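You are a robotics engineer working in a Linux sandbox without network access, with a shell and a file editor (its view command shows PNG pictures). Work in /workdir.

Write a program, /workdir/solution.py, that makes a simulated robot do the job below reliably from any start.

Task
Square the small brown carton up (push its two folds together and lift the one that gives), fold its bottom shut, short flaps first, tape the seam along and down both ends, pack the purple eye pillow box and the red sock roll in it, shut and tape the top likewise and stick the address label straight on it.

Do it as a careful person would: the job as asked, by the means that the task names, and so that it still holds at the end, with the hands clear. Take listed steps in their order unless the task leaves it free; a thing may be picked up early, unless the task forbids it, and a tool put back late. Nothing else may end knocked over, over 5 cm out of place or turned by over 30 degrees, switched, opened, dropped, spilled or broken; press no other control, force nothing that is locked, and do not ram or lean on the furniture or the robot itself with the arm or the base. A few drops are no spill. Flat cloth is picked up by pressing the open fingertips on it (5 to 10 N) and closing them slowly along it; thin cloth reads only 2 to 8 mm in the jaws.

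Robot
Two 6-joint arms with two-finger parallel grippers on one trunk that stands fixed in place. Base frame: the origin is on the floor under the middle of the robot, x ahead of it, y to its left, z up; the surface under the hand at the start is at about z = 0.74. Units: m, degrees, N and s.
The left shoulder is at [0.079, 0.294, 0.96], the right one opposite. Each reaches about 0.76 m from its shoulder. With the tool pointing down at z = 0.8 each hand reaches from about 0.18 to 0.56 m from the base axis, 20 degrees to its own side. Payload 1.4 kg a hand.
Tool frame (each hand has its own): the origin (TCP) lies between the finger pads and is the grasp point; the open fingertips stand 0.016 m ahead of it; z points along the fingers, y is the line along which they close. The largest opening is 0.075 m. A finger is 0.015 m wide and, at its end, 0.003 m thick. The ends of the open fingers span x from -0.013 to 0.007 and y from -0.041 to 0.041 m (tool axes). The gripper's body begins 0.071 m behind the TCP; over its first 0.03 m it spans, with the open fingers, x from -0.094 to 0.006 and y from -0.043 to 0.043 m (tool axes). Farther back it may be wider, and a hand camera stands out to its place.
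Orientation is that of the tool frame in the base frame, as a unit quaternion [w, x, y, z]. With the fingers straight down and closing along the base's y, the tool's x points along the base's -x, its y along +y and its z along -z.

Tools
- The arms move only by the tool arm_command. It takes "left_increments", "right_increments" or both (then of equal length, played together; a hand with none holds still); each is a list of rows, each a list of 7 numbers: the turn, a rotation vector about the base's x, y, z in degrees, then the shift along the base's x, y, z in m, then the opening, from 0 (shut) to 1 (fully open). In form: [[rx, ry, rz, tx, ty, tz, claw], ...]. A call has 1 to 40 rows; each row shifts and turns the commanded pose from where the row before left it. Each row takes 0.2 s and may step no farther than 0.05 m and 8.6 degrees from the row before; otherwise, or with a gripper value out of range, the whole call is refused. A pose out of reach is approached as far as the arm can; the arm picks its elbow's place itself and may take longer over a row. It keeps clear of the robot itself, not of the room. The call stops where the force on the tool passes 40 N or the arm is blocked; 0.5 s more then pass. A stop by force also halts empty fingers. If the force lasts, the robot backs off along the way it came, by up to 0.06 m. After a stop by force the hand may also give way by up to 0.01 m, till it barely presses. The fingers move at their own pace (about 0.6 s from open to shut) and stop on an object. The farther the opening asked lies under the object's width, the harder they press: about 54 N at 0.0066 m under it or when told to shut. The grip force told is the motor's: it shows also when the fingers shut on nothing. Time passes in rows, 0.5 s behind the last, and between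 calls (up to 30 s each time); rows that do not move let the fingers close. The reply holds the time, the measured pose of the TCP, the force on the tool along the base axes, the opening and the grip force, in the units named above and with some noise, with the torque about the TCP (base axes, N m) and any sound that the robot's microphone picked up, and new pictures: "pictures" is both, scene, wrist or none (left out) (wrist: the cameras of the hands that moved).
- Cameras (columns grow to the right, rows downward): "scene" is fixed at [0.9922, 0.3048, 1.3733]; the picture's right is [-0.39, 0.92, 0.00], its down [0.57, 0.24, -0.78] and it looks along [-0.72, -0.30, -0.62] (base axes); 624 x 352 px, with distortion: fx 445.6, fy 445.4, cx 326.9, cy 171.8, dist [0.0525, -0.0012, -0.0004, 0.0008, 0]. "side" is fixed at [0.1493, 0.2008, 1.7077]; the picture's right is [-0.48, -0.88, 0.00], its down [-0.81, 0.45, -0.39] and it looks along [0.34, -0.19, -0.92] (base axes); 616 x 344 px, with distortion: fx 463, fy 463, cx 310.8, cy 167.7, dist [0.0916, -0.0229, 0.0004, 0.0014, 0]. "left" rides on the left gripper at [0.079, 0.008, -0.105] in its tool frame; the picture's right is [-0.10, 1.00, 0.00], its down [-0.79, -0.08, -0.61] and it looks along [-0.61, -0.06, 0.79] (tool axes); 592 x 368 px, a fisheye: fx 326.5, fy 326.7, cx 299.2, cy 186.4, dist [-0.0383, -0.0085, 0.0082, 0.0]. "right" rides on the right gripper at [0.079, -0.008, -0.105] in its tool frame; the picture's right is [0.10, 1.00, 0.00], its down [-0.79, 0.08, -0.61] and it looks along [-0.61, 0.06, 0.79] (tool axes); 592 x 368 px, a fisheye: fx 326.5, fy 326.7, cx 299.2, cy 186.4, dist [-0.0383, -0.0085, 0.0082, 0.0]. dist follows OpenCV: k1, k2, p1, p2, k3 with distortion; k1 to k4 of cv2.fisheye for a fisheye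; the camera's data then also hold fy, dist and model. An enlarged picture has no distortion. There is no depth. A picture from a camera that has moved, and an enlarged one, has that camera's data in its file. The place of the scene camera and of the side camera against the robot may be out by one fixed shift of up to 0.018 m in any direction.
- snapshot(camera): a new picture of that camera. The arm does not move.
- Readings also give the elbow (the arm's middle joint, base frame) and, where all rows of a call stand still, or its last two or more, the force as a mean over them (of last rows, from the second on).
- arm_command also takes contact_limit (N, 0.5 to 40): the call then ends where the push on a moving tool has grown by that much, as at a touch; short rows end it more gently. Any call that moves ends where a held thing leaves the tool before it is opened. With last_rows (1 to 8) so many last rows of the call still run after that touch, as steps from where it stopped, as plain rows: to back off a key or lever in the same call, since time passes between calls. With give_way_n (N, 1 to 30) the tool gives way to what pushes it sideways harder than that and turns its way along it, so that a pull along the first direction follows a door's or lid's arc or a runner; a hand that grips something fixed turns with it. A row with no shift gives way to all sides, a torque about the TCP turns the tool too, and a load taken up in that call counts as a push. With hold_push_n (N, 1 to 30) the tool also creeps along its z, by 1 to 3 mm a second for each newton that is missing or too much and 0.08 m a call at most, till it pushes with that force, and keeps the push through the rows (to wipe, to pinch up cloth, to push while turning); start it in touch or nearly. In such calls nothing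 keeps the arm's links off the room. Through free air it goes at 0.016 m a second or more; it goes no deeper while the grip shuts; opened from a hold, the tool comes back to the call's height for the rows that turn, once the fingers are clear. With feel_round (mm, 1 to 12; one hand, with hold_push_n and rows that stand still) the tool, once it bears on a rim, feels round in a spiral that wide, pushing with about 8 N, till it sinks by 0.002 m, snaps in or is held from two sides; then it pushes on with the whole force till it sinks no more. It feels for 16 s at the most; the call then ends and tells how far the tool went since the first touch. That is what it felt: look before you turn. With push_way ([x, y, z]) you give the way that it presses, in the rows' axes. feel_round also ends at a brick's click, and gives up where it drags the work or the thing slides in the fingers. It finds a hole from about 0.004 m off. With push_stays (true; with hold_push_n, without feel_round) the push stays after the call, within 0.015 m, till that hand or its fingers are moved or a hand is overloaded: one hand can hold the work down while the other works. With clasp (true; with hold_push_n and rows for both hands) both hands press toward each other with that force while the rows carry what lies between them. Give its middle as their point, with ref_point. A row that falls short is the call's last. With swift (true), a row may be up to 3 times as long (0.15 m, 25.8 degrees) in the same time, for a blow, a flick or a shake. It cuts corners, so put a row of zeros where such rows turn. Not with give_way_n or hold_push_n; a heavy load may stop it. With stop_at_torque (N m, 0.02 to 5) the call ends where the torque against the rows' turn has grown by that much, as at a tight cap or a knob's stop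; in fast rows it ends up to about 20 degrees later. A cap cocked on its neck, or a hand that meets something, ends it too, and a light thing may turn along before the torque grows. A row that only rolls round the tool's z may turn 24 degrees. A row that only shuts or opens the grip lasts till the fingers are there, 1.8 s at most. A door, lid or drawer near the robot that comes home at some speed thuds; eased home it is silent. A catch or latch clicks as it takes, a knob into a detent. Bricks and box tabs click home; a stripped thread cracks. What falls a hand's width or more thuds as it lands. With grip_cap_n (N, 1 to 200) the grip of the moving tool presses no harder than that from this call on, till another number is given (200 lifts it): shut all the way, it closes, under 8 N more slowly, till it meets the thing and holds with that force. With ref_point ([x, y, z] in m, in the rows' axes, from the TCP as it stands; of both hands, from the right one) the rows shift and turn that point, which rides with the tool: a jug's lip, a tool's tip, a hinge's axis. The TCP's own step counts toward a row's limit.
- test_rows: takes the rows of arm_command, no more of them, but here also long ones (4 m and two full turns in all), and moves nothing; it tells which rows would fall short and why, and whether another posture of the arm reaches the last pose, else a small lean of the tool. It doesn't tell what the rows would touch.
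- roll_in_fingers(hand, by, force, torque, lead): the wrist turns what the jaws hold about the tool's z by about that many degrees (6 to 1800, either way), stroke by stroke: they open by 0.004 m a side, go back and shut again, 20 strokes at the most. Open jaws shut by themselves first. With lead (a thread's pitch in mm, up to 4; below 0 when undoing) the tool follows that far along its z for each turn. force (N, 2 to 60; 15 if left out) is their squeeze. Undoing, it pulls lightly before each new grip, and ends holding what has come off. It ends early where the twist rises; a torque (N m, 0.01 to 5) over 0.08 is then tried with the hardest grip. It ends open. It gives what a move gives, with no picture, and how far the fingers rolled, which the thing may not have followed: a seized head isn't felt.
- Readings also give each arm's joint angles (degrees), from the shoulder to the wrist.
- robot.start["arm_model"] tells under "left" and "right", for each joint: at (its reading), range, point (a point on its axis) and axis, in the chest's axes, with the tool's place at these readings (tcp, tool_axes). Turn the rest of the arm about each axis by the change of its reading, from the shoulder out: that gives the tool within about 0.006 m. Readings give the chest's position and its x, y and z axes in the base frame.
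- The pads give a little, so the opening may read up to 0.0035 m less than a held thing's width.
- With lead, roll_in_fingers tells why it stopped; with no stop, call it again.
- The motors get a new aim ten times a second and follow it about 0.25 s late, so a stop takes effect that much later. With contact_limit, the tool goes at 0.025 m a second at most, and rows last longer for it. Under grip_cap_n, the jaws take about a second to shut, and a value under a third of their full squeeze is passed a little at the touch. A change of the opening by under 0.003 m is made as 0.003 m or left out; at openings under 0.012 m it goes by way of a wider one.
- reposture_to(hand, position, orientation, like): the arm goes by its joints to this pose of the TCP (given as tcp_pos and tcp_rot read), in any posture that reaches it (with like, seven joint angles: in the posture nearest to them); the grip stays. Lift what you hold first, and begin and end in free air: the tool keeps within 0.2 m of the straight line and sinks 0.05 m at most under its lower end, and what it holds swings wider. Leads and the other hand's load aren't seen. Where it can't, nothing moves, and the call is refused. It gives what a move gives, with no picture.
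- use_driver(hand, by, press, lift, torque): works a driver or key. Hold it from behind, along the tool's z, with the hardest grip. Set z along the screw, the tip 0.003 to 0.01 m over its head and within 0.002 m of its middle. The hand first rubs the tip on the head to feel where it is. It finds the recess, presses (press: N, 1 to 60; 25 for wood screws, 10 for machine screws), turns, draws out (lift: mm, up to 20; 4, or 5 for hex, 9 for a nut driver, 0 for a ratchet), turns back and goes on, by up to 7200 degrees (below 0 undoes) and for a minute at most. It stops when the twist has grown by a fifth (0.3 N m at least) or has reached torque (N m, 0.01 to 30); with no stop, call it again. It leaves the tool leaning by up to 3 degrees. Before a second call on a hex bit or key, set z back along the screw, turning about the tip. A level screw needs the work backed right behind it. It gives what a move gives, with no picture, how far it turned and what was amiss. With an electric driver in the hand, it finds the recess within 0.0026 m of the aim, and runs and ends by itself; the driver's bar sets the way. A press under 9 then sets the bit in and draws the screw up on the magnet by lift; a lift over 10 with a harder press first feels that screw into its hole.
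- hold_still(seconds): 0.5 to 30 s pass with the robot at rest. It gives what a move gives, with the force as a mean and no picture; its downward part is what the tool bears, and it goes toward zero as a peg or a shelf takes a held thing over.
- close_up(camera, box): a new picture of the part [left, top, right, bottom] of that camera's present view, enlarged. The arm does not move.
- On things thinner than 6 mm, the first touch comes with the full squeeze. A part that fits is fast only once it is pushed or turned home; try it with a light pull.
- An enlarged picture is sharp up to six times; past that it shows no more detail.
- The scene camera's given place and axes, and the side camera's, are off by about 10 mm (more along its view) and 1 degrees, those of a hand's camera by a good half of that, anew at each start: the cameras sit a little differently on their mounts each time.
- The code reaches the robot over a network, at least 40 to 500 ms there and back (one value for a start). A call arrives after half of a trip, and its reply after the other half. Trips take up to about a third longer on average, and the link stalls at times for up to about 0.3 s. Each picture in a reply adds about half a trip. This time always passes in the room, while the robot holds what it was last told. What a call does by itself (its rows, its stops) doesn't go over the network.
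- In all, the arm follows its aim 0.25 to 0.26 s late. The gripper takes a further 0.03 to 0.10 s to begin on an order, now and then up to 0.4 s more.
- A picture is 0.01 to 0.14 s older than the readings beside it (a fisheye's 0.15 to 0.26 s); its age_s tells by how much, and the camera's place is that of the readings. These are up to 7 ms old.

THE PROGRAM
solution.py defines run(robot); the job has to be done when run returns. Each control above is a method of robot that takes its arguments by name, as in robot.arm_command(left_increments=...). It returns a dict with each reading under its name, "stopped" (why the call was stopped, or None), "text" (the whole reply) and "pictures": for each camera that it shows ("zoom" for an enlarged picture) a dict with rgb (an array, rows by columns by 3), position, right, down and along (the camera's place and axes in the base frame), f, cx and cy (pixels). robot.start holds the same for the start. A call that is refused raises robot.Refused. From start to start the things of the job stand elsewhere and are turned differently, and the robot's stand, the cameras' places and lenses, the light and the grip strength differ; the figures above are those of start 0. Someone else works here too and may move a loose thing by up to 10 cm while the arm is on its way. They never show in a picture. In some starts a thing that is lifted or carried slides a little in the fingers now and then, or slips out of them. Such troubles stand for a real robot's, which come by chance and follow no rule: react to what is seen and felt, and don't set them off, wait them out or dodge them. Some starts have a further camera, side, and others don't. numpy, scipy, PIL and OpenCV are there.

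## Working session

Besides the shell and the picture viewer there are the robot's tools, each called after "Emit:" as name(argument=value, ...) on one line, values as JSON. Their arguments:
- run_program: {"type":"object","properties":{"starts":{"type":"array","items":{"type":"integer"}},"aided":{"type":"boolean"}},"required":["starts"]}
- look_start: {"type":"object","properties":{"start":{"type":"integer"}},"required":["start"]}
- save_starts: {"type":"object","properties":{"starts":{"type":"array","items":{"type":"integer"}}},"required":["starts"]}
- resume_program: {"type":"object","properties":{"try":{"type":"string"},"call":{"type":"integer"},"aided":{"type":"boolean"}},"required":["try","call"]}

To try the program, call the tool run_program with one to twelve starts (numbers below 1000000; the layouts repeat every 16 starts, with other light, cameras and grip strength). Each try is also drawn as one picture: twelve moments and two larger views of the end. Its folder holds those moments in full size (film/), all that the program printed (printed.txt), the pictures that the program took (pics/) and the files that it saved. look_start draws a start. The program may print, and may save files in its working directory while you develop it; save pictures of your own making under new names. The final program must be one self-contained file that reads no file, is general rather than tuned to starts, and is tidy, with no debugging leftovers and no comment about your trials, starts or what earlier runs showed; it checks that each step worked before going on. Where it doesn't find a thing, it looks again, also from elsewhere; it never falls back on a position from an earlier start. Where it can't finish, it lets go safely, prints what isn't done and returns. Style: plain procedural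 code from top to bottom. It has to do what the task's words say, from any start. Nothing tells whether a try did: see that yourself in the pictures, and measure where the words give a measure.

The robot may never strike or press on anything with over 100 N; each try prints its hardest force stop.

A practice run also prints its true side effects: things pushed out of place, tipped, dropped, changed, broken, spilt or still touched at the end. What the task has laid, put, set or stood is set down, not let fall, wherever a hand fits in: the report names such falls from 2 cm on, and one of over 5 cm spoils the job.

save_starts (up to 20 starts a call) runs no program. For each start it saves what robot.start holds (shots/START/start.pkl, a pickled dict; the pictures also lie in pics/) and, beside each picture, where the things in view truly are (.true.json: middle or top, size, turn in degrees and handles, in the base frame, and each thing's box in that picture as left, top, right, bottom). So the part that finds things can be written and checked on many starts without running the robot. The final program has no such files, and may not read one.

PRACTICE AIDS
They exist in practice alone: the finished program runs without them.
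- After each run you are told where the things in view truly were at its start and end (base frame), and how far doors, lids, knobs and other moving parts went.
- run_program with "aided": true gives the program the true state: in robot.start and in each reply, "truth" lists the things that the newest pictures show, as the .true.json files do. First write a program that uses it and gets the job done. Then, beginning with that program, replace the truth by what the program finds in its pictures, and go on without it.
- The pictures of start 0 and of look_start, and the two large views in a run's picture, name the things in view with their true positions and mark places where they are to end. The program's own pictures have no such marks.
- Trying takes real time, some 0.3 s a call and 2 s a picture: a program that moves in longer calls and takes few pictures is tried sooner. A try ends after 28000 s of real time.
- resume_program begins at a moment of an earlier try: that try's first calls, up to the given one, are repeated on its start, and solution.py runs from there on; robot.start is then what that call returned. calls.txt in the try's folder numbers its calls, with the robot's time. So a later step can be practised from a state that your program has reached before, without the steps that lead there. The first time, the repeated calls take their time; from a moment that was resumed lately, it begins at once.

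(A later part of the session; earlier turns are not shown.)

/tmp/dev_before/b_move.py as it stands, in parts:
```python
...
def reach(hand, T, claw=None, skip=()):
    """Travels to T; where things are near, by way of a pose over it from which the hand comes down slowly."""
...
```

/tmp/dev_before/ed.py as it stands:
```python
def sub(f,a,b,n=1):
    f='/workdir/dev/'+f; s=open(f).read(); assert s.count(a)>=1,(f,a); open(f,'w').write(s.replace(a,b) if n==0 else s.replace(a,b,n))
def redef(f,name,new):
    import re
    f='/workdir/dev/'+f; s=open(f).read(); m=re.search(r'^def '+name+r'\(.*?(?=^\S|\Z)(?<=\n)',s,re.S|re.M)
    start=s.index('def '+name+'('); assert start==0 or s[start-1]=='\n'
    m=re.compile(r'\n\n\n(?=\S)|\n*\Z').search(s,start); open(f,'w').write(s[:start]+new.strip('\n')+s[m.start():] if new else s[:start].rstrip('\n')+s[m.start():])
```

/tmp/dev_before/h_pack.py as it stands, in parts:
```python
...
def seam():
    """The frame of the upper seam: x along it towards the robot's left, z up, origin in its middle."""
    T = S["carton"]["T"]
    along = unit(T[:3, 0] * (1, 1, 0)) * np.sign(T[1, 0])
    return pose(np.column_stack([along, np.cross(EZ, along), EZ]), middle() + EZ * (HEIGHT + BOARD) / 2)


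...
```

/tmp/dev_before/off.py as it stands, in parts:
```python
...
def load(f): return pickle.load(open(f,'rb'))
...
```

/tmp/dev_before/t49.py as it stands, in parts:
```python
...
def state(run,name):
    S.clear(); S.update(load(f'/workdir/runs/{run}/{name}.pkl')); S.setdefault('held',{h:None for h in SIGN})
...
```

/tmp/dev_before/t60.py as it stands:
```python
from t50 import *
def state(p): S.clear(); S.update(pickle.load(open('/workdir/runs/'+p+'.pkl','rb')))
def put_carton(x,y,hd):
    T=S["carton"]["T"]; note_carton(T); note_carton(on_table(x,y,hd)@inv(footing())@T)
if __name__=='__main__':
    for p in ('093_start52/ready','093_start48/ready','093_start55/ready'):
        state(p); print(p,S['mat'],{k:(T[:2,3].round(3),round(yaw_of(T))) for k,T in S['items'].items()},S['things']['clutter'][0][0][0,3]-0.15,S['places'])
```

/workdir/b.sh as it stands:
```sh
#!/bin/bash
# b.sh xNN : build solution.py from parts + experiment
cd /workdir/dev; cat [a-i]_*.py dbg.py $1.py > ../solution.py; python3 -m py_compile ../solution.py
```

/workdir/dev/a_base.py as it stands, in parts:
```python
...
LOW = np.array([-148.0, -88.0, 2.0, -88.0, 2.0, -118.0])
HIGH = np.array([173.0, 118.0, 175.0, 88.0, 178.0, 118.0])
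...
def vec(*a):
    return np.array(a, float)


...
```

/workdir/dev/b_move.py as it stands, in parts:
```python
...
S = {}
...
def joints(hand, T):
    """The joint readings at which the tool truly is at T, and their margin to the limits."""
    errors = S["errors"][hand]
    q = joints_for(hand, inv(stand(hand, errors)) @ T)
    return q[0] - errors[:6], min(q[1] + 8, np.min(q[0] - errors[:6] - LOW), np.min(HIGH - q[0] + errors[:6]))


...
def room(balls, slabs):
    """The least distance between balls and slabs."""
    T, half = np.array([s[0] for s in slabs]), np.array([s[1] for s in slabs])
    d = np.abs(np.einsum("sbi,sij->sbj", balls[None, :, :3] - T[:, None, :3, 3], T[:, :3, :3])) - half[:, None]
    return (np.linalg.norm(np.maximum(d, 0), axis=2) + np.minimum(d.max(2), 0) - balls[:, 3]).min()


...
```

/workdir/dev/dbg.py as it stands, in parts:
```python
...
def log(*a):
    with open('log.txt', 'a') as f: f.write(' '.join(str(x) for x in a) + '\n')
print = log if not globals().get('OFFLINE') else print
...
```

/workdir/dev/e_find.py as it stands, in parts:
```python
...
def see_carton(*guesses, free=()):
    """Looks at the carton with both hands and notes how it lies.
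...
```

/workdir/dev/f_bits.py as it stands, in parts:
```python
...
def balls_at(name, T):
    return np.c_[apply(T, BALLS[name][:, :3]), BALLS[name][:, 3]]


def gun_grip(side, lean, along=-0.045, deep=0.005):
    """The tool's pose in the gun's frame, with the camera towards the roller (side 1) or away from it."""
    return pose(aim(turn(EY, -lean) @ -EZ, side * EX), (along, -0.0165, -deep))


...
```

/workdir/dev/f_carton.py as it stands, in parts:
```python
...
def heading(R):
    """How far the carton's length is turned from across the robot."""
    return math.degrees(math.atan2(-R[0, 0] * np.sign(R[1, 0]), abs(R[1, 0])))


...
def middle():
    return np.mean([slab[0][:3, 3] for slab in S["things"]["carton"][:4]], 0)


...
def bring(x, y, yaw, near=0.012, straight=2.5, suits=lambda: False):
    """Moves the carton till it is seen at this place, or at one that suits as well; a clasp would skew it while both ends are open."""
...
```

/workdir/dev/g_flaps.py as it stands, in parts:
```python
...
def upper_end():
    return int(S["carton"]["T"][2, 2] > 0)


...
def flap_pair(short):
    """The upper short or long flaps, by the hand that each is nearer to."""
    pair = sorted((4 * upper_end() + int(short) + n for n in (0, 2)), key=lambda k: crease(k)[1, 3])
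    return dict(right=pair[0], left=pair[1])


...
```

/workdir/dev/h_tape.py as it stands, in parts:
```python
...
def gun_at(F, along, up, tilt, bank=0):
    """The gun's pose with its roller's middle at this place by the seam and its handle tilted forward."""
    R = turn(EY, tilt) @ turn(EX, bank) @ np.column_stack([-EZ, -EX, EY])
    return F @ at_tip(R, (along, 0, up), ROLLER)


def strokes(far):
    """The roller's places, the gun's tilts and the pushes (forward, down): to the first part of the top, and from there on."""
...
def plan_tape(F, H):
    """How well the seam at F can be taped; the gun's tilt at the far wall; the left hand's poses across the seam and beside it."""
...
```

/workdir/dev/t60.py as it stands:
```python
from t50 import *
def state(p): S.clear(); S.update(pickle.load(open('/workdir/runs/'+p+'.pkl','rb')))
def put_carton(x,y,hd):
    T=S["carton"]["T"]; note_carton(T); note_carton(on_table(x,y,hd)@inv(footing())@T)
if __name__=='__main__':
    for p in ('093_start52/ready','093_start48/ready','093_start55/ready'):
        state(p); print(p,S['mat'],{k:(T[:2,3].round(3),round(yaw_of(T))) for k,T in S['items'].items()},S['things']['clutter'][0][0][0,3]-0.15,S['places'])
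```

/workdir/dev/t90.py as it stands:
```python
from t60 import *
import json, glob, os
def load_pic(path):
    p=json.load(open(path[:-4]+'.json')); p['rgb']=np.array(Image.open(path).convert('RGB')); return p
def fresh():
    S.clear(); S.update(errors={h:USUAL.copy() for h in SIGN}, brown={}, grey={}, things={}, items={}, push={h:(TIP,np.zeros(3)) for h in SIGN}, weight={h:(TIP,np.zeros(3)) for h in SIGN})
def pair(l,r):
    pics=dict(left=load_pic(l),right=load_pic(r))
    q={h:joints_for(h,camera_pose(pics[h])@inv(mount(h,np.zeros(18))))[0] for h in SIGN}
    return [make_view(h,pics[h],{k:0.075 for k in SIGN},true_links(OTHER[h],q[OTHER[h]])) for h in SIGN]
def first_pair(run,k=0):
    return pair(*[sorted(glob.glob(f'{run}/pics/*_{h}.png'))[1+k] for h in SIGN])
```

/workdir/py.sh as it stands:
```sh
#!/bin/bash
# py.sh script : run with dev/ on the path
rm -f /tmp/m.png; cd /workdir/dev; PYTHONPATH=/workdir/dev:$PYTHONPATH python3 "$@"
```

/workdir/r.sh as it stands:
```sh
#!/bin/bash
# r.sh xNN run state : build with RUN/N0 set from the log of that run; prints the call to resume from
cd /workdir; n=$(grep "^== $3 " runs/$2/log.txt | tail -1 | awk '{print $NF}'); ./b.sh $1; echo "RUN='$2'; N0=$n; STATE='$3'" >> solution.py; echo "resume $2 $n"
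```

```bash
cd /workdir && cat dev/h_tape.py
```

```text
# ---------------------------------------------------------------- taping

def gun_at(F, along, up, tilt, bank=0):
    """The gun's pose with its roller's middle at this place by the seam and its handle tilted forward."""
    R = turn(EY, tilt) @ turn(EX, bank) @ np.column_stack([-EZ, -EX, EY])
    return F @ at_tip(R, (along, 0, up), ROLLER)


def strokes(far):
    """The roller's places, the gun's tilts and the pushes (forward, down): to the first part of the top, and from there on."""
    first = [(-0.16, -0.02, far, 0, 0), (-0.145, -0.045, far, 0, 0), (-0.128, -0.045, far, 0, 0), (-0.128, -0.045, far, 4, 0)]
    first += [(-0.128, z, far, 7, 0) for z in (-0.045, -0.033, -0.021, -0.01)]
    first += [(-0.128, -0.003, far + 5, 2, 0), (-0.122, 0.014, far / 2 - 5, 0, 0), (-0.1, 0.016, -10, 0, 0)]
    first += [(-0.1, 0.011, -10, 0, down) for down in (0, 4, 8)] + [(s, 0.01, -10, 0, 8) for s in (-0.088, -0.076, -0.064, -0.052)]
    rest = [(s, 0.008, tilt, 0, 8) for s, tilt in zip(np.arange(-0.04, 0.105, 0.018), (-10, -10, -5, 0, 5, 10, 16, 21, 26))]
    rest += [(0.1, 0.008, 28, 0, 4), (0.104, 0.014, 28, 0, 0), (0.138, 0.014, 28, 0, 0), (0.142, -0.006, 34, 0, 0)]
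    rest += [(0.141, -0.024, 42, 0, 0), (0.133, -0.024, 50, 0, 0), (0.125, -0.024, 53, 0, 0)]
    rest += [(0.124, z, 53, -4, 0) for z in np.linspace(-0.024, -0.046 if upper_end() else -0.056, 4)]
    return first, rest


def plan_tape(F, H):
    """How well the seam at F can be taped; the gun's tilt at the far wall; the left hand's poses across the seam and beside it."""
    load, claws = S["load"]["right"], dict(S["claw"])
    S["load"]["right"], S["claw"]["right"] = balls_at("gun", inv(H)), 0.3

    def stroke(stages):
        poses = [gun_at(F, *stage[:3]) @ H for stage in stages]
        aims = [aim_at("right", T, GUN_WEIGHT * EZ, apply(inv(H), GUN_MIDDLE)) for T in poses]
        return ease("right", poses, ("carton", "gun", "arm")), np.vstack([arm_at("right", T) for T in poses]), np.vstack(aims)

    def press(T, rise, force, right):
        rating = ease("left", [T, shifted(T, rise * EZ)], ("carton", "arm"))
        if rating < 0:
            return rating
        elbow = np.r_[true_links("left", joints("left", T)[0])[2][:3, 3], 0.068]
        left = np.vstack([arm_at("left", T), elbow])
        return min(rating, apart(left, right[1]) / 0.03, (apart(aim_at("left", T, -force * EZ), right[2]) - 0.025) / 0.035)

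    def across(along, lean, roll):
        return F @ at_tip(turn(EY, lean) @ aim(-EZ, roll * EX), (along, 0, 0))

    def beside(along, lean, way, roll):
        return F @ at_tip(turn(EZ, way) @ turn(EX, lean) @ turn(EZ, roll) @ aim(-EZ, EX), (along, -0.058, 0.002))

    def worth(x):
        return min(press(beside(*x), 0.04, 15, rest), 0.8) - x[1] / 200 - abs(x[0]) * 2 + 0.3

    firsts = {far: stroke(strokes(far)[0][:2] + strokes(far)[0][5::4]) for far in (-50, -42, -34, -26)}
    far = max(firsts, key=lambda f: min(firsts[f][0], 0.6) - f / 200)
    S["claw"]["left"] = 0.6
    holding, x = max((press(across(*x), 0.075, 8, firsts[far]) - abs(x[0] - 0.05) * 5 - abs(x[1] - 20) / 200, x)
                     for x in itertools.product((0.05, 0.065), range(10, 51, 8), (1, -1)))
    S["claw"]["left"] = 0.0
    stages = strokes(far)[1]
    rest = stroke(stages[:9:3] + stages[10:16] + [stages[-1], (*stages[-1][:2], 34)])
    rough = max(itertools.product((0, 0.04), (35, 50), (25, 50), range(0, 360, 30)), key=worth)
    pressing, y = climb(lambda y: worth((*rough[:2], *y)), rough[2:], (12, 15), 2)
    S["load"]["right"], S["claw"] = load, claws
    S["why"] = np.round([firsts[far][0], holding, rest[0], pressing, *rough[:2], *y, apart(arm_at("left", beside(*rough[:2], *y)), rest[1]), apart(aim_at("left", beside(*rough[:2], *y), -15 * EZ), rest[2])], 3)  # dev
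    return min(firsts[far][0], holding, rest[0], pressing), far, across(*x), beside(*rough[:2], *y)


def hold_flaps(T):
    """Catches both long flaps with the left hand's open fingers and presses them shut."""
    def way(rise, claw):
        return shifted(T, rise * EZ), claw
    travel("left", *way(0.075, 1.0), exact=True)
    follow({"left": way}, ((0.04, 1.0), (0.03, 0.9), (0.02, 0.8), (0.01, 0.7), (0.005, 0.65), (0, 0.6), (-0.003, 0.6), (-0.003, 0.6)))
    S["carton"]["flaps"][4 * upper_end():][:4] = 90
    note_carton()


def tape_seam():
    """Holds the long flaps shut and runs the gun up one end wall, along the seam and down the other, where it cuts the tape.

    Returns whether the strip is in one piece, as no cut was heard before that.
    """
    H, F = gun_grip(1, 15), seam()
    rating, far, across, beside = plan_tape(F, H)
    print("tape", round(rating, 2), far, S["why"])  # dev
    if rating < -0.2:
        raise Trouble("the hands cannot reach along the seam")
    first, rest = strokes(far)
    travel("right", rest_pose("right"))
    hold_flaps(across)
    take("gun", lambda: best_grip("gun", [S["items"]["gun"]], [gun_grip(1, 15)]))
    travel("right", gun_at(F, *first[0][:3]) @ H, exact=True)
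    H = shifted(check_grip("gun", 0.009), 0.002 * EZ - S["first shift"])

    def roll(along, up, tilt, forward=0, down=0):
        mend(["right"], 0.8)
        push("right", F[:3, :3] @ (forward, 0, -down), apply(inv(H), ROLLER))
        move({"right": gun_at(F, along, up, tilt) @ H}, step=0.006)

    def lift_left():
        push("left")
        move({"left": S["goal"]["left"]})
        relax(["left"])
        move({"left": shifted(S["goal"]["left"], 0.04 * EZ - 0.02 * F[:3, 1])})

    roll(*first[0])
    push("left", -8 * EZ)
    move({"left": S["goal"]["left"]})
    S["heard"] = []
    for stage in first[1:]:
        roll(*stage)
    lift_left()
    travel("left", shifted(beside, 0.025 * EZ), 0.0, exact=True)
    move({"left": beside}, step=0.008)
    for force in (6, 12):
        mend(["left"], 0.8)
        push("left", -force * EZ)
        move({"left": beside})
    for stage in rest:
        if stage[4] == 4:
            push("left", -15 * EZ + 2 * F[:3, 0])
            move({"left": beside})
        roll(*stage)
    trace_gun(F, H, stage)  # dev
    whole = "snap" not in S["heard"]
    for tilt in range(46, 21, -6):
        if S["heard"][-1:] != ["snap"]:
            stage = (*stage[:2], tilt)
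            roll(*stage, -4)
    print("heard", S["heard"], stage)  # dev
    roll(0.145, *stage[1:3])
    relax(["right"])
    lift_left()
    travel("left", rest_pose("left"))
    put("gun", S["items"]["gun"])
    return whole


def leg_contrast(view, end):
    """How much the middle of an end wall, just under the rim, differs from the card on both sides of it."""
    strips = (apply(seam(), block((end * (LENGTH / 2 + BOARD),), w + vec(-0.005, 0, 0.005), (-0.012, -0.018, -0.024))) for w in (0, -0.04, 0.04))
    tape, *card = (np.median(sample(view["tone"], project(view["pic"], view["C"], points)), 0) for points in strips)
    return np.linalg.norm(tape - card, axis=1).min()


def tape_lies():
    """Whether the hands' cameras show tape all along the seam and down both end walls."""
    F = seam()
    far = watch("right", apply(F, (-LENGTH / 2, 0, -0.02)), 0.28, 40, 70)
    patches = [[("orange", block((s - 0.03, s + 0.03), (-0.012, 0.012), (0,)))] for s in (-0.07, 0, 0.07)]
    print("  tape seen", [(shows([view], patch, F), S["why"])[1] for patch in patches for view in S["views"]], leg_contrast(far, -1), leg_contrast(S["views"][0], 1)); S["far"] = far["pic"]["rgb"]; dump_views("t%d" % upper_end(), S["views"] + [far])  # dev
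    along = all(any(shows([view], patch, F, 0.1) for view in S["views"] + [far]) for patch in patches)
    return along and leg_contrast(far, -1) > 0.022 and leg_contrast(S["views"][0], 1) > 0.08


def tape_end():
    """Brings the carton to where the arms reach along its seam, tapes it, and sees that the tape holds."""
    long = list(flap_pair(False).values())
    see_carton(free=long)
    if min(S["carton"]["flaps"][long]) < 28:
        fold_long()
    clear_bench(-0.1)
    for _ in range(2):
        bring(*S["places"]["top" if upper_end() else "bottom"], suits=lambda: plan_tape(seam(), gun_grip(1, 15))[0] > 0.45)
        whole = tape_seam()
        see_carton()
        if whole:
            break
    if not tape_lies():
        raise Trouble("the tape does not lie along the seam and down both ends")
```

```bash
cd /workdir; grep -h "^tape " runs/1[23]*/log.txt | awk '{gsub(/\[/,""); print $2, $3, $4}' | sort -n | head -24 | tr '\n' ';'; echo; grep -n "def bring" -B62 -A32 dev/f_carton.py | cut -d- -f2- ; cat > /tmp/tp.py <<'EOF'
from t90 import *
for run in ('132_start199/trouble1','132_start183/shut1','130_start87/shut1'):
    state(run); print(run,'errors',S['errors']['right'].round(1), S['places']['bottom'], middle().round(3))
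    H=gun_grip(1,15)
    put_carton(*S['places']['bottom']); F=seam()
    for far in (-50,-34,-26,-18):
        st=strokes(far)[0]; st=st[:2]+st[5::4]
        print(far,[ (np.round(joints('right',gun_at(F,*s[:3])@H)[0]).astype(int).tolist(), round(joints('right',gun_at(F,*s[:3])@H)[1],1)) for s in st[:4]])
print(LOW,HIGH)
EOF
./py.sh /tmp/tp.py
```

```text
-1.57 -26 -1.567;-1.38 -26 -1.377;-1.24 -26 -1.238;-1.16 -26 -1.157;-1.15 -26 -1.148;-0.1 -26 -0.097;0.02 -26 0.024;0.14 -26 0.144;0.34 -26 0.342;0.37 -26 0.37;0.38 -26 0.384;0.45 -26 0.804;0.46 -26 0.875;0.46 -50 0.668;0.48 -26 1.026;0.48 -34 0.604;0.5 -26 0.63;0.5 -50 0.698;0.52 -50 0.813;0.54 -50 0.672;0.55 -50 0.716;0.56 -42 0.561;0.56 -42 0.64;0.56 -42 0.648;
        best = max(best, (rating + (worth[i, j] + 0.2) * (rating > -0.3), way), key=lambda b: b[0])
    if best[0] < 0.4: print("  slide", hand, round(best[0], 2))  # dev
    return best[1]


def slide(x, y, yaw):
    """Slides the carton to this place: if it is flat with the fingertips on it, else with a clasp on its short walls.

    It goes the last part of the way along its length, which lines it up between the fingers.
    """
    flat, taped, A, B = S["carton"]["skew"] < 25, S["carton"]["flaps"][0] > 89, footing(), on_table(x, y, yaw)
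    corner = shifted(B, math.copysign(0.03 * (not flat), (A - B)[:3, 3] @ B[:3, 1]) * B[:3, 1])
    places = places_between(A, corner) + places_between(corner, B)[1:]
    claws, S["claw"] = S["claw"], dict(left=0.0, right=0.0)
    ways, S["claw"] = {hand: slide_way(hand, places, flat) for hand in SIGN}, claws
    if None in ways.values():
        raise Trouble("the hands cannot slide the carton")
    move({}, dict(left=0.0, right=0.0))
    for hand, way in ways.items():
        hovers = [raised(hand, shifted(way[0], out * SIGN[hand] * A[:3, 1]), 0.04) for out in (0, 0.012, 0.024)]
        travel(hand, hovers[0] if flat else max(hovers, key=lambda T: ease(hand, [T], ()) + clearance(hand, joints(hand, T)[0])))
    move({hand: way[0] for hand, way in ways.items()})
    settle({hand: way[0] for hand, way in ways.items()})
    move({hand: way[1] for hand, way in ways.items()}, step=0.008)
    for k, T in enumerate(places + places[-1:]):
        for hand, s in SIGN.items():
            push(hand, -(7.5 if taped else 4.5) * (EZ if flat else s * T[:3, 1]))
        mend(SIGN, 0.7 * (k > 0))
        move({hand: way[min(k, len(places) - 1) + 1] for hand, way in ways.items()}, step=0.01)
    note_carton(places[-1] @ inv(places[0]) @ S["carton"]["T"])
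    for hand in SIGN:
        push(hand)
    move({hand: way[-2:] for hand, way in ways.items()}, step=0.008)
    move({hand: raised(hand, way[-1], 0.04) for hand, way in ways.items()})


def lift_over(x, y, yaw):
    """Takes the standing carton by an open long flap and sets it down at this place."""
    A, foot, things, best = S["carton"]["T"], footing(), dict(S["things"]), (-0.3, None, None)
    way = [P @ inv(foot) @ A for P in places_between(foot, on_table(x, y, yaw))]
    way = [A] + [shifted(T, 0.02 * EZ) for T in way] + way[-1:]
    withdraw()
    for k in flap_pair(False).values():
        S["things"]["carton"] = [slab for n, slab in enumerate(things["carton"]) if n != 4 + k]
        for hand, slant, roll in itertools.product(SIGN, range(-45, 46, 15), (1, -1)):
            K = flap_grip(carton_slabs(np.eye(4), S["carton"]["skew"], S["carton"]["flaps"])[4 + k], 0, slant, roll)
            poses = [backed(A @ K, 0.065)] + [T @ K for T in way] + [backed(way[-1] @ K, 0.065)]
            rating = min(ease(hand, poses[:1]), ease(hand, poses[1:], ("carton", "arm")), 0.7) - abs(slant) / 300
            best = max(best, (rating, hand, poses), key=lambda b: b[0])
    S["things"], (rating, hand, poses) = things, best
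    print("  lift over", round(rating, 2), hand)  # dev
    if hand is None:
        return slide(x, y, yaw)
    travel(hand, poses[0], 0.6, exact=True)
    move({hand: poses[1]}, step=0.01)
    move({}, {hand: 0.0}, wait=3, grip_cap_n=200)
    move({hand: poses[2:-1]}, step=0.01, wait=1)
    note_carton(way[-1])
    move({}, {hand: 0.6}, wait=2)
    move({hand: poses[-1]})


320:def bring(x, y, yaw, near=0.012, straight=2.5, suits=lambda: False):
    """Moves the carton till it is seen at this place, or at one that suits as well; a clasp would skew it while both ends are open."""
    for _ in range(3):
        far, turned = gap(footing(), on_table(x, y, yaw))
        if far < near and turned < straight or suits():
            return
        before = S["carton"]["T"]
        (lift_over if before[2, 2] < -0.5 and S["carton"]["flaps"][[0, 2]].max() < 20 else slide)(x, y, yaw)
        see_carton(S["carton"]["T"], before)


def plan_roll(A, back):
    """The carton's poses as it rolls over its far edge and slides back, and both hands' poses on its short walls."""
    ahead, across = turn(EZ, heading(A)) @ EX, turn(EZ, heading(A)) @ EY
    tilts = np.linspace(0.01, 90, 10)
    way = [shifted(tilted(A, a), -ahead * back * np.interp(a, (0, 40, 70, 90), (0, 0.65, 0.65, 1))) for a in tilts]
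    worst, plan = min(carton_room(T) for T in way[3:]) / 0.02, {}
    for hand, s in SIGN.items():
        spot = apply(inv(A), A[:3, 3] + s * across * (LENGTH / 2 + BOARD) - 0.05 * ahead + (HEIGHT / 2 - 0.025) * EZ)
        options = []
        for lean, dip, roll in itertools.product((8, 12, 16, 20, 24), (0, 20, 40, 60), range(-120, 1, 20)):
            side = turn(across, dip) @ ahead
            z = side * math.sin(math.radians(lean)) - s * across * math.cos(math.radians(lean))
            poses = [at_tip(turn(s * -z, a - 45 + roll) @ aim(z, -side), apply(T, spot), vec(0, 0, 0.016)) for a, T in zip(tilts, way)]
            clear = [shifted(T, 0.025 * s * across) for T in (poses[0], poses[-1])]
            rating = ease(hand, [clear[0], *poses[::3], clear[1]], ("carton", "arm"))
            options.append((min(rating, 0.3 + rating / 10) - lean / 60 + 0.3 - abs(roll) / 1500, [clear[0], *poses, clear[1]]))
        rating, plan[hand] = max(options, key=lambda o: o[0])
        worst = min(worst, rating)
    return worst, way, plan


def roll_over():
132_start199/trouble1 errors [ 0.   0.9 -0.6  0.7  1.  -2.6 -0.2 -1.1  0.   0.4 -0.1 -5.5 -0.2  0.5  0.3 -1.7 -2.2 -6. ] (0.464, -0.135, 44) [ 0.464 -0.14   0.867]
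-50 [([-21, 76, 14, 36, 16, 19], -37.7), ([-20, 78, 14, 32, 16, 20], -17.7), ([-19, 71, 26, 27, 17, 21], 4.9), ([-16, 46, 48, 28, 25, 5], np.float64(23.0))]
-34 [([-18, 68, 14, 42, 22, 5], -11.3), ([-18, 56, 45, 23, 22, 6], np.float64(20.3)), ([-17, 50, 53, 19, 23, 7], np.float64(21.0)), ([-14, 37, 58, 24, 29, -1], np.float64(26.6))]
-26 [([-17, 52, 40, 30, 25, 0], 19.1), ([-16, 46, 58, 18, 26, 1], np.float64(23.7)), ([-15, 41, 63, 16, 26, 2], np.float64(24.5)), ([-13, 33, 63, 22, 31, -3], np.float64(28.6))]
-18 [([-15, 42, 56, 23, 29, -6], np.float64(26.6)), ([-14, 37, 69, 13, 29, -5], np.float64(27.4)), ([-13, 33, 73, 13, 30, -4], np.float64(28.3)), ([-12, 29, 68, 21, 33, -6], np.float64(30.7))]
132_start183/shut1 errors [ 0.1  0.9 -0.   0.2  0.9 -2.9  0.  -1.1  0.  -0.3 -1.5 -3.4 -0.1 -0.5  0.  -1.7  2.9  2.5] (0.464, -0.135, 44) [ 0.469 -0.119  0.867]
-50 [([-21, 76, 14, 36, 16, 19], -37.4), ([-20, 78, 14, 33, 17, 20], -17.5), ([-19, 71, 26, 27, 17, 22], 5.4), ([-16, 45, 48, 28, 25, 5], np.float64(23.3))]
-34 [([-18, 69, 14, 42, 22, 6], -10.7), ([-18, 56, 44, 23, 23, 7], np.float64(20.6)), ([-17, 50, 53, 20, 23, 8], np.float64(21.3)), ([-14, 37, 58, 24, 29, 0], np.float64(27.0))]
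-26 [([-17, 52, 40, 30, 25, 0], 19.7), ([-16, 46, 57, 18, 26, 1], np.float64(24.0)), ([-15, 41, 63, 16, 27, 2], np.float64(24.8)), ([-13, 33, 63, 23, 31, -3], np.float64(29.0))]
-18 [([-15, 42, 56, 23, 29, -5], np.float64(27.0)), ([-14, 37, 68, 13, 30, -4], np.float64(27.7)), ([-13, 33, 72, 13, 31, -3], np.float64(28.7)), ([-11, 29, 67, 21, 33, -6], np.float64(31.1))]
130_start87/shut1 errors [ 0.1  0.9 -0.3  0.5  1.  -3.   0.  -1.   0.  -0.7 -0.8 -4.5  0.2 -0.2 -0.5 -3.2 -1.   5.5] (0.464, -0.135, 44) [ 0.466 -0.111  0.867]
-50 [([-21, 76, 14, 36, 16, 19], -38.5), ([-20, 78, 14, 33, 17, 20], -18.5), ([-19, 72, 24, 28, 17, 22], 3.0), ([-16, 46, 47, 28, 25, 5], np.float64(23.2))]
-34 [([-18, 68, 14, 42, 22, 5], -11.9), ([-18, 56, 44, 23, 22, 6], np.float64(20.5)), ([-17, 50, 52, 20, 23, 8], np.float64(21.2)), ([-14, 37, 58, 25, 29, 0], np.float64(26.9))]
-26 [([-17, 53, 40, 30, 25, 0], 18.6), ([-16, 46, 57, 18, 26, 1], np.float64(23.9)), ([-15, 42, 62, 17, 27, 2], np.float64(24.7)), ([-13, 33, 62, 23, 31, -3], np.float64(28.9))]
-18 [([-15, 42, 55, 23, 29, -5], np.float64(26.8)), ([-14, 37, 68, 14, 30, -5], np.float64(27.6)), ([-13, 33, 72, 13, 30, -3], np.float64(28.5)), ([-12, 29, 67, 21, 33, -6], np.float64(30.9))]
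[-148.  -88.    2.  -88.    2. -118.] [173. 118. 175.  88. 178. 118.]
```

```bash
cd /workdir && cat > /tmp/tp.py <<'EOF'
from t90 import *
import time
state('132_start199/trouble1'); H=gun_grip(1,15); F=seam()
print(S['mat'], S['things']['clutter'][0][0][:3,3])
for far in (-34,-26,-18,-10):
    print(far,[(s[:3],int(joints('right',gun_at(F,*s[:3])@H)[0][2]),int(joints('right',gun_at(F,*s[:3])@H)[1])) for s in strokes(far)[0][:3]+strokes(far)[0][6:11]])
print('clearance of gun to carton at hover')
for s,z in ((-0.16,-0.02),(-0.15,-0.03),(-0.145,-0.045)):
  for tilt in (-26,-18,-10):
    G=gun_at(F,s,z,tilt); print(s,z,tilt,round(room(balls_at('gun',G),S['things']['carton']),3),int(joints('right',G@H)[1]),end=' | ')
  print()
for x,y,h in itertools.product((0.455,0.475),(-0.12,-0.15),(40,44,48)):
    put_carton(x,y,h); t=time.time(); r=plan_tape(seam(),H); print(x,y,h,round(r[0],2),r[1],S['why'][:4],round(time.time()-t,1))
EOF
./py.sh /tmp/tp.py; for f in runs/1[23]*/log.txt; do grep -B1 "^tape " $f | awk -v f=$f '/see/{l=$0} /^tape/{ if ($2<0.4) {print f, $2, $3, $5,$6,$7,$8, substr(l,1,70)}}'; done
```

```text
[0.544 0.084] [0.964 0.084 0.74 ]
-34 [((-0.16, -0.02, -34), 14, -25), ((-0.145, -0.045, -34), 28, 7), ((-0.128, -0.045, -34), 46, 19), ((-0.128, -0.021, -34), 38, 16), ((-0.128, -0.01, -34), 32, 11), ((-0.128, -0.003, -29), 40, 19), ((-0.122, 0.014, -22.0), 50, 24), ((-0.1, 0.016, -10), 74, 32)]
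-26 [((-0.16, -0.02, -26), 17, -3), ((-0.145, -0.045, -26), 49, 21), ((-0.128, -0.045, -26), 58, 22), ((-0.128, -0.021, -26), 52, 22), ((-0.128, -0.01, -26), 49, 22), ((-0.128, -0.003, -21), 54, 24), ((-0.122, 0.014, -18.0), 56, 26), ((-0.1, 0.016, -10), 74, 32)]
-18 [((-0.16, -0.02, -18), 47, 24), ((-0.145, -0.045, -18), 62, 25), ((-0.128, -0.045, -18), 69, 26), ((-0.128, -0.021, -18), 64, 26), ((-0.128, -0.01, -18), 61, 26), ((-0.128, -0.003, -13), 66, 28), ((-0.122, 0.014, -14.0), 62, 28), ((-0.1, 0.016, -10), 74, 32)]
-10 [((-0.16, -0.02, -10), 62, 28), ((-0.145, -0.045, -10), 74, 29), ((-0.128, -0.045, -10), 80, 30), ((-0.128, -0.021, -10), 74, 30), ((-0.128, -0.01, -10), 72, 30), ((-0.128, -0.003, -5), 76, 32), ((-0.122, 0.014, -10.0), 67, 30), ((-0.1, 0.016, -10), 74, 32)]
clearance of gun to carton at hover
-0.16 -0.02 -26 0.03 -3 | -0.16 -0.02 -18 0.03 24 | -0.16 -0.02 -10 0.03 28 | 
-0.15 -0.03 -26 0.02 18 | -0.15 -0.03 -18 0.02 25 | -0.15 -0.03 -10 0.02 29 | 
-0.145 -0.045 -26 0.015 21 | -0.145 -0.045 -18 0.015 25 | -0.145 -0.045 -10 0.015 29 | 
0.455 -0.12 40 0.39 -42 [0.791 0.961 1.041 0.389] 0.1
0.455 -0.12 44 0.48 -34 [0.572 0.961 1.04  0.477] 0.1
0.455 -0.12 48 0.34 -26 [0.339 0.96  1.034 0.77 ] 0.1
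0.455 -0.15 40 0.48 -34 [0.83  0.933 1.039 0.476] 0.1
0.455 -0.15 44 0.77 -26 [0.83  0.933 1.033 0.77 ] 0.1
0.455 -0.15 48 -1.85 -26 [-1.848  0.932  1.028  0.77 ] 0.1
0.475 -0.12 40 0.21 -34 [0.832 0.954 1.045 0.214] 0.1
0.475 -0.12 44 0.55 -26 [0.572 0.954 1.041 0.545] 0.1
0.475 -0.12 48 -2.1 -26 [-2.098  0.954  1.035  0.77 ] 0.1
0.475 -0.15 40 0.48 -26 [1.02  0.926 1.04  0.482] 0.1
0.475 -0.15 44 -1.64 -26 [-1.64   0.927  1.034  0.528] 0.1
0.475 -0.15 48 -2.67 -26 [-2.67   0.926  1.029  0.77 ] 0.1
runs/120_start127/log.txt 0.02 -26 0.024 1. 0.951 0.85 23 see t 994 mid [ 0.431 -0.132  0.792] hd 44.3 sk 90.0 sh 0.59 [51 90
runs/120_start127/log.txt 0.38 -26 0.384 1.002 0.722 0.85 24 see t 1051 mid [ 0.424 -0.129  0.792] hd 44.2 sk 90.0 sh 0.60 [54 9
runs/122_start143/log.txt 0.37 -26 0.37 1.001 0.772 0.85 21 see t 1146 mid [ 0.424 -0.14   0.792] hd 43.1 sk 87.5 sh 0.71 [51 9
runs/130_start1279/log.txt 0.14 -26 0.144 1.001 0.783 0.85 22 see t 979 mid [ 0.426 -0.137  0.792] hd 44.0 sk 87.5 sh 0.77 [54 90
runs/130_start1343/log.txt 0.34 -26 0.342 1.002 0.655 0.85 21 see t 1108 mid [ 0.421 -0.133  0.792] hd 44.1 sk 87.5 sh 0.81 [54 9
runs/130_start191/log.txt -0.1 -26 0.997 1.026 0.77 0.04 20 see t 1045 mid [ 0.433 -0.141  0.792] hd 43.2 sk 87.5 sh 0.70 [51 9
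runs/132_start199/log.txt -1.38 -26 -1.377 0.933 1.033 0.77 11 see t 568 mid [ 0.464 -0.14   0.867] hd 46.2 sk 87.5 sh 0.68 [54 90
runs/132_start199/log.txt -1.15 -26 -1.148 0.934 1.032 0.77 12 see t 592 mid [ 0.462 -0.139  0.867] hd 46.4 sk 87.5 sh 0.62 [54 90
runs/132_start199/log.txt -1.24 -26 -1.238 0.934 1.032 0.77 13 see t 616 mid [ 0.462 -0.139  0.867] hd 46.4 sk 87.5 sh 0.66 [54 90
runs/132_start199/log.txt -1.16 -26 -1.157 0.934 1.032 0.77 14 see t 639 mid [ 0.462 -0.139  0.867] hd 46.4 sk 87.5 sh 0.62 [54 90
runs/132_start199/log.txt -1.57 -26 -1.567 0.935 1.034 0.77 17 see t 732 mid [ 0.467 -0.132  0.867] hd 46.4 sk 87.5 sh 0.74 [54 90
```

```bash
cd /workdir && cat > /tmp/cmp.py <<'EOF'
from t90 import *
import sys
out={}
for f in sorted(glob.glob('/workdir/runs/1[23]*/tape[12].pkl')):
    p=f[14:-4]; state(p); S['things'].pop('gun',None)
    r=plan_tape(seam(),gun_grip(1,15)); out[p]=(round(r[0],2),r[1])
pickle.dump(out,open('/tmp/cmp_'+os.environ['TAG']+'.pkl','wb'))
EOF
TAG=old ./py.sh /tmp/cmp.py
cd dev && python3 - <<'EOF'
from ed import *
sub('h_tape.py','''    first = [(-0.16, -0.02, far, 0, 0), (-0.145''','''    first = [(-0.16, -0.02, far if far < -30 else far + 8, 0, 0), (-0.145''')
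sub('h_tape.py','''strokes(far)[0][:2] + strokes(far)[0][5::4])''','''strokes(far)[0][:2] + strokes(far)[0][5::2])''')
sub('h_tape.py','''    long = list(flap_pair(False).values())
    see_carton(free=long)
''','''    def reach():
        return plan_tape(seam(), gun_grip(1, 15))[0]

    long, place = list(flap_pair(False).values()), vec(*S["places"]["top" if upper_end() else "bottom"])
    see_carton(free=long)
''')
sub('h_tape.py','''        bring(*S["places"]["top" if upper_end() else "bottom"], suits=lambda: plan_tape(seam(), gun_grip(1, 15))[0] > 0.45)
''','''        bring(*place, suits=lambda: reach() > 0.45)
        if reach() < -0.2:
            missed = np.clip((*middle()[:2], heading(S["carton"]["T"])) - place, (-0.012, -0.012, -3), (0.012, 0.012, 3))
            bring(*(place - missed), near=0, suits=lambda: reach() > -0.1)
''')
EOF
cd ..; TAG=new ./py.sh /tmp/cmp.py; python3 - <<'EOF'
import pickle,collections
a,b=[pickle.load(open(f'/tmp/cmp_{t}.pkl','rb')) for t in('old','new')]
print(len(a),collections.Counter((k[-1],a[k][1],b[k][1]) for k in a))
print([(k,float(a[k][0]),float(b[k][0])) for k in a if min(a[k][0],b[k][0])<0.4])
EOF
./py.sh /tmp/tp.py | tail -12; grep -n "def heading" -A6 dev/*.py | cut -d- -f3-; grep -n "def footing" -A6 dev/f_*.py | cut -d- -f3-;  grep -n "def middle" -A4 dev/*.py | cut -d- -f3-; grep -n "def vec" -A3 dev/a_base.py
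```

```text
102 Counter({('1', -50, -50): 28, ('2', -42, -42): 22, ('2', -34, -34): 12, ('2', -50, -50): 11, ('1', -42, -42): 10, ('1', -26, -26): 8, ('1', -34, -34): 6, ('2', -26, -26): 5})
[('120_start127/tape2', 0.2, 0.7), ('120_start128/tape1', 0.33, 0.33), ('122_start143/tape2', 0.19, 0.69), ('126_start183/tape1', 0.34, 0.52), ('130_start1279/tape2', 0.2, 0.7), ('130_start1343/tape2', 0.34, 0.64), ('130_start191/tape2', -0.29, 0.2)]
0.455 -0.12 40 0.39 -42 [0.791 0.961 1.041 0.389] 0.1
0.455 -0.12 44 0.48 -34 [0.572 0.961 1.04  0.477] 0.1
0.455 -0.12 48 0.77 -26 [0.95  0.96  1.034 0.77 ] 0.1
0.455 -0.15 40 0.48 -34 [0.83  0.933 1.039 0.476] 0.1
0.455 -0.15 44 0.77 -26 [0.928 0.933 1.033 0.77 ] 0.1
0.455 -0.15 48 0.77 -26 [0.822 0.932 1.028 0.77 ] 0.1
0.475 -0.12 40 0.21 -34 [0.832 0.954 1.045 0.214] 0.1
0.475 -0.12 44 0.55 -26 [1.025 0.954 1.041 0.545] 0.1
0.475 -0.12 48 0.59 -26 [0.592 0.954 1.035 0.77 ] 0.1
0.475 -0.15 40 0.48 -26 [1.025 0.926 1.04  0.482] 0.1
0.475 -0.15 44 0.53 -26 [0.956 0.927 1.034 0.528] 0.1
0.475 -0.15 48 -1.5 -26 [-1.503  0.926  1.029  0.77 ] 0.1
dev/f_carton.py:100:def heading(R):
    """How far the carton's length is turned from across the robot."""
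    return math.degrees(math.atan2(-R[0, 0] * np.sign(R[1, 0]), abs(R[1, 0])))


def carton_corners(T):
    return np.vstack([box_corners(slab) for slab in carton_slabs(T, 90, S["carton"]["flaps"])])
dev/f_carton.py:222:def footing():
    """The level frame under the middle of the carton, with y along its length."""
    return on_table(*middle()[:2], heading(S["carton"]["T"]))


def places_between(A, B):
    return [between(A, B, t) for t in np.linspace(0, 1, math.ceil(max(gap(A, B)[0] / 0.025, gap(A, B)[1] / 8, 1)) + 1)]
dev/f_carton.py:214:def middle():
    return np.mean([slab[0][:3, 3] for slab in S["things"]["carton"][:4]], 0)


def on_table(x, y, yaw):
17:def vec(*a):
18-    return np.array(a, float)
19-
20-
```

```bash
cd /workdir; grep -n -B1 "raise Trouble" dev/[e-i]_*.py | grep -v "^--" | sed 's/^dev\///' | cut -c1-175 | sed 's/   */ /g'; grep -n "print(.*# dev" dev/[f-i]_*.py | sed 's/^dev\///; s/   */ /g' | cut -c1-130
```

```text
e_cal.py-89- if best[1] is None:
e_cal.py:90: raise Trouble(f"the {hand} hand finds no place to look from")
e_cal.py-249- else:
e_cal.py:250: raise Trouble("the flat carton is not to be seen")
e_cal.py-279- if min(sum(bool(v["against"]) for v in views if v["hand"] == h) for h in SIGN) < 5:
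e_cal.py:280: raise Trouble("the hands' cameras do not show the carton well enough")
e_find.py-148- if wanted:
e_find.py:149: raise Trouble(f"the {wanted[0]} is not to be seen")
e_find.py-164- search([name])
e_find.py:165: raise Trouble(f"the {name} is not to be seen well")
e_find.py-242- return
e_find.py:243: raise Trouble("the carton does not lie as it should")
f_bits.py-105- if not holds(name) or np.linalg.norm(slid) > most:
f_bits.py:106: raise Trouble(f"the {name} has slipped in the fingers")
f_bits.py-117- if rating < -0.3:
f_bits.py:118: raise Trouble(f"the {name} cannot be gripped where it lies")
f_bits.py-133- move({hand: backed(G @ K, 0.07)})
f_bits.py:134: raise Trouble(f"the {name} does not stay in the hand")
f_bits.py-142- if not holds(name):
f_bits.py:143: raise Trouble(f"the {name} is no longer in the hand")
f_bits.py-183- if G is None:
f_bits.py:184: raise Trouble(f"there is no place to move the {name} to")
f_carton.py-90- return
f_carton.py:91: raise Trouble("the carton does not stay square")
f_carton.py-185- if rating < -0.3:
f_carton.py:186: raise Trouble("no hand can stand the carton up")
f_carton.py-198- return
f_carton.py:199: raise Trouble("the carton does not stand up")
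f_carton.py-273- if None in ways.values():
f_carton.py:274: raise Trouble("the hands cannot slide the carton")
f_carton.py-357- if rating < -0.3:
f_carton.py:358: raise Trouble("the hands cannot roll the carton over")
f_carton.py-374- if stands():
f_carton.py:375: raise Trouble("the carton has not rolled over")
g_flaps.py-50- if best[1] is None:
g_flaps.py:51: raise Trouble("the hands cannot reach the flaps")
g_flaps.py-112- if best[1] is None:
g_flaps.py:113: raise Trouble("the right hand cannot hold the carton")
g_flaps.py-180- mend(SIGN if staying else [hand], 0.5)
g_flaps.py:181: raise Trouble("a long flap jams")
g_flaps.py-256- if min(S["carton"]["flaps"][short]) < 65:
g_flaps.py:257: raise Trouble("the short flaps do not stay down")
g_flaps.py-259- if min(S["carton"]["flaps"][long]) < 28:
g_flaps.py:260: raise Trouble("the long flaps do not stay over the short ones")
h_label.py-22- if rating < -0.4:
h_label.py:23: raise Trouble("the left hand cannot reach the label")
h_label.py-43- print(" label still on", S["why"]) # dev
h_label.py:44: raise Trouble("the label does not come off its feeder")
h_label.py-66- if D is None:
h_label.py:67: raise Trouble("the hands cannot lay the label on")
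h_label.py-112- del S["label"]
h_label.py:113: raise Trouble("the label is not on the carton")
h_pack.py-90- if rating < -0.3:
h_pack.py:91: raise Trouble(f"the {name} has slid too far in the fingers")
h_pack.py-101- search([name])
h_pack.py:102: raise Trouble(f"the {name} is not in the carton")
h_tape.py-84- if rating < -0.2:
h_tape.py:85: raise Trouble("the hands cannot reach along the seam")
h_tape.py-173- if not tape_lies():
h_tape.py:174: raise Trouble("the tape does not lie along the seam and down both ends")
i_job.py-24- if best[1] is None:
i_job.py:25: raise Trouble("there is no room to work on the carton")
i_job.py-83- if free() < 0:
i_job.py:84: raise Trouble("something lies in the gun's place")
i_job.py-85- carry("gun", S["home"])
i_job.py:86: raise Trouble("the gun is not back in its place")
f_bits.py:100: print(" slid", name, (slid * 1000).round(1), S["reply"][HANDS[name] + "_grip_width"]) # dev
f_bits.py:127: print(f"took {name} {rating:.2f}", S["reply"][hand + "_grip_width"], (S["first shift"] * 1000).round(1)) # dev
f_bits.py:178: print(" spot", name, round(best[0], 2), best[1] is not None and (best[1][:2, 3].round(3), round(yaw_of(best[1])))) 
f_carton.py:171: print("lay ready", max(rated)) # dev
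f_carton.py:184: print("stand up", round(rating, 2), hand, S.get("how"), B is not None and B[:3, 3]) # dev
f_carton.py:259: if best[0] < 0.4: print(" slide", hand, round(best[0], 2)) # dev
f_carton.py:308: print(" lift over", round(rating, 2), hand) # dev
f_carton.py:356: print("roll", round(rating, 2), way[-1][:3, 3]) # dev
g_flaps.py:49: print(" rated", round(best[0], 2)) # dev
g_flaps.py:111: print(" rated hold", round(best[0], 2)) # dev
h_label.py:21: print("take label", round(rating, 2), roll) # dev
h_label.py:40: print(" label off", S["why"]) # dev
h_label.py:43: print(" label still on", S["why"]) # dev
h_label.py:65: print("label", round(rating, 2), D is not None and D[:3, 3]) # dev
h_label.py:110: print("label seen", (x * (1000, 1000, 1)).round(1), shows(S["views"], paper, D @ pose(turn(EZ, x[2]), (x[0], x[1],
h_pack.py:72: print(" inside", name, count); dump_views("p" + name, [view]); S["views"] = [view] # dev
h_tape.py:83: print("tape", round(rating, 2), far, S["why"]) # dev
h_tape.py:128: print("heard", S["heard"], stage) # dev
h_tape.py:149: print(" tape seen", [(shows([view], patch, F), S["why"])[1] for patch in patches for view in S["views"]], leg_contr
i_job.py:23: print("bench", round(best[0], 2), np.round(best[1], 3), best[1] is here) # dev
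i_job.py:80: print("home free", round(free(), 2)) # dev
```

```bash
cd /workdir && ./r.sh x50 132_start199 trouble1; echo "STOP=9; FROM='tape1'" >> solution.py; tail -3 solution.py
```

```text
resume 132_start199 304
    _run(robot)
RUN='132_start199'; N0=304; STATE='trouble1'
STOP=9; FROM='tape1'
```

Emit:
resume_program(try="132_start199", call=304, aided=true)

```text
start 199: the program ran to its end; ended at 1530 s after 542 calls; force stops 0; side effects: none; picture: runs/133_start199/film.png
truly, at the start (base frame, m): purple eye pillow box middle [0.538, 0.474, 0.758], turned 68.0 degrees; small brown carton inside top [0.507, 0.189, 0.818], turned -109.0 degrees; red sock roll middle [0.504, -0.164, 0.76], turned -109.0 degrees; address label middle [0.683, 0.474, 0.815], turned -86.0 degrees; small brown carton right bottom flap middle [0.408, 0.028, 0.744], turned to -0.0 degrees (shut 90.0, open 0.0); small brown carton back bottom flap middle [0.416, 0.062, 0.751], turned to 0.0 degrees (shut 90.0, open 0.0); small brown carton left bottom flap middle [0.48, 0.236, 0.748], turned to 0.0 degrees (shut 90.0, open 0.0); small brown carton right wall middle [0.488, 0.0, 0.744], turned to 2.0 degrees (shut 90.0, open 0.0); small brown carton back wall middle [0.499, 0.033, 0.751], turned to 178.0 degrees (shut 90.0, open 0.0); small brown carton front bottom flap middle [0.465, 0.204, 0.742], turned to 0.0 degrees (shut 90.0, open 0.0); small brown carton left wall middle [0.56, 0.208, 0.748], turned to 2.0 degrees (shut 90.0, open 0.0); small brown carton right top flap middle [0.568, -0.028, 0.744], turned to -0.0 degrees (shut 90.0, open 0.0); small brown carton back top flap middle [0.583, 0.004, 0.751], turned to 0.0 degrees (shut 90.0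, open 0.0); small brown carton left top flap middle [0.641, 0.18, 0.748], turned to 0.0 degrees (shut 90.0, open 0.0); small brown carton front top flap middle [0.633, 0.145, 0.742], turned to 0.0 degrees (shut 90.0, open 0.0)
truly, at the end (base frame, m): small brown carton middle [0.516, -0.073, 0.792], turned -48.0 degrees; address label middle [0.432, -0.14, 0.845], turned -136.0 degrees; small brown carton back wall middle [0.407, -0.182, 0.792], turned to 92.5 degrees (shut 90.0, open 0.0); small brown carton back top flap middle [0.435, -0.156, 0.843], turned to 90.2 degrees (shut 90.0, open 0.0); small brown carton right top flap middle [0.51, -0.183, 0.839], turned to 89.9 degrees (shut 90.0, open 0.0); small brown carton back bottom flap middle [0.435, -0.156, 0.742], turned to 90.0 degrees (shut 90.0, open 0.0); small brown carton right wall middle [0.537, -0.21, 0.792], turned to 87.5 degrees (shut 90.0, open 0.0); small brown carton left top flap middle [0.413, -0.072, 0.839], turned to 89.9 degrees (shut 90.0, open 0.0); small brown carton front top flap middle [0.488, -0.099, 0.843], turned to 90.2 degrees (shut 90.0, open 0.0); small brown carton left wall middle [0.386, -0.045, 0.792], turned to 87.5 degrees (shut 90.0, open 0.0); red tape gun middle [0.588, -0.336, 0.769], turned 6.0 degrees
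truly, parts that move: small brown carton right bottom flap turns from 90 (shut) to 0 (open) degrees: -0 at the start, -0 to 151.5 on the way, 89.7 at the end; small brown carton back bottom flap turns from 90 (shut) to 0 (open) degrees: 0 at the start, -0.9 to 90.3 on the way, 90 at the end; small brown carton left bottom flap turns from 90 (shut) to 0 (open) degrees: 0 at the start, 0 to 152.1 on the way, 89.7 at the end; small brown carton right wall turns from 90 (shut) to 0 (open) degrees: 2 at the start, 2 to 135 on the way, 87.5 at the end; small brown carton back wall turns from 90 (shut) to 0 (open) degrees: 178 at the start, 45 to 178 on the way, 92.5 at the end; small brown carton front bottom flap turns from 90 (shut) to 0 (open) degrees: 0 at the start, -1.3 to 90.3 on the way, 90 at the end; small brown carton left wall turns from 90 (shut) to 0 (open) degrees: 2 at the start, 2 to 135 on the way, 87.5 at the end; small brown carton right top flap turns from 90 (shut) to 0 (open) degrees: -0 at the start, -0.4 to 124.6 on the way, 89.9 at the end
```

```bash
cd /workdir && python3 - <<'EOF'
import re,glob,collections
pats={'took gun':r'^took gun (-?[\d.]+)','took box':r'^took box (-?[\d.]+)','took sock':r'^took sock (-?[\d.]+)','spot':r'^  spot \w+ (-?[\d.]+)','stand up':r'^stand up (-?[\d.]+)','slide':r'^  slide \w+ (-?[\d.]+)','lift over':r'^  lift over (-?[\d.]+)','roll':r'^roll (-?[\d.]+)','rated':r'^  rated (-?[\d.]+)','rated hold':r'^  rated hold (-?[\d.]+)','take label':r'^take label (-?[\d.]+)','label':r'^label (-?[\d.]+) ','bench':r'^bench (-?[\d.]+)','home free':r'^home free (-?[\d.]+)'}
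D=collections.defaultdict(list)
for f in glob.glob('runs/12[2-9]*/log.txt')+glob.glob('runs/13*/log.txt'):
    t=open(f).read(); run=f.split('/')[1]; s=int(run.split('start')[1])
    for k,p in pats.items():
        for m in re.findall(p,t,re.M): D[k].append((float(m),f'{run[:3]}/L{s%16}'))
for k,v in D.items(): v.sort(); print(k,len(v),' '.join(f'{a}@{b}' for a,b in v[:7]))
EOF
```

```text
took gun 172 0.16@122/L5 0.79@132/L10 0.8@130/L15 0.83@132/L10 0.84@130/L2 0.85@130/L15 0.87@130/L15
took box 59 0.24@122/L5 0.24@122/L7 0.24@126/L7 0.24@130/L7 0.24@132/L7 0.24@133/L7 0.25@122/L10
took sock 81 0.05@122/L5 0.12@126/L11 0.13@122/L15 0.14@130/L15 0.18@122/L11 0.21@130/L15 0.21@130/L15
spot 102 0.16@122/L5 0.24@122/L15 0.28@122/L7 0.29@122/L5 0.3@130/L15 0.34@126/L11 0.35@130/L15
stand up 84 0.13@130/L15 0.18@122/L15 0.22@130/L2 0.29@122/L5 0.29@126/L14 0.29@130/L15 0.33@126/L5
roll 41 0.3@122/L12 0.3@126/L12 0.3@130/L12 0.3@132/L12 0.33@122/L10 0.35@130/L2 0.35@130/L8
rated 164 0.29@126/L7 0.56@132/L7 0.62@122/L13 0.62@132/L12 0.64@133/L7 0.7@122/L8 0.7@126/L8
rated hold 41 0.55@132/L7 0.56@122/L5 0.56@126/L5 0.6@122/L11 0.6@122/L12 0.6@122/L13 0.6@122/L14
take label 41 0.26@130/L10 0.27@132/L10 0.29@122/L10 0.47@122/L8 0.47@126/L8 0.47@130/L8 0.47@132/L8
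label 41 0.63@122/L10 0.63@122/L11 0.63@122/L12 0.63@122/L13 0.63@122/L14 0.63@122/L15 0.63@122/L4
bench 42 0.32@130/L15 0.32@130/L15 0.32@130/L15 0.36@122/L15 0.4@122/L10 0.4@122/L11 0.4@122/L12
home free 42 -0.55@126/L9 -0.43@122/L12 -0.39@126/L12 -0.39@132/L12 -0.34@130/L12 -0.18@122/L9 0.82@132/L7
```

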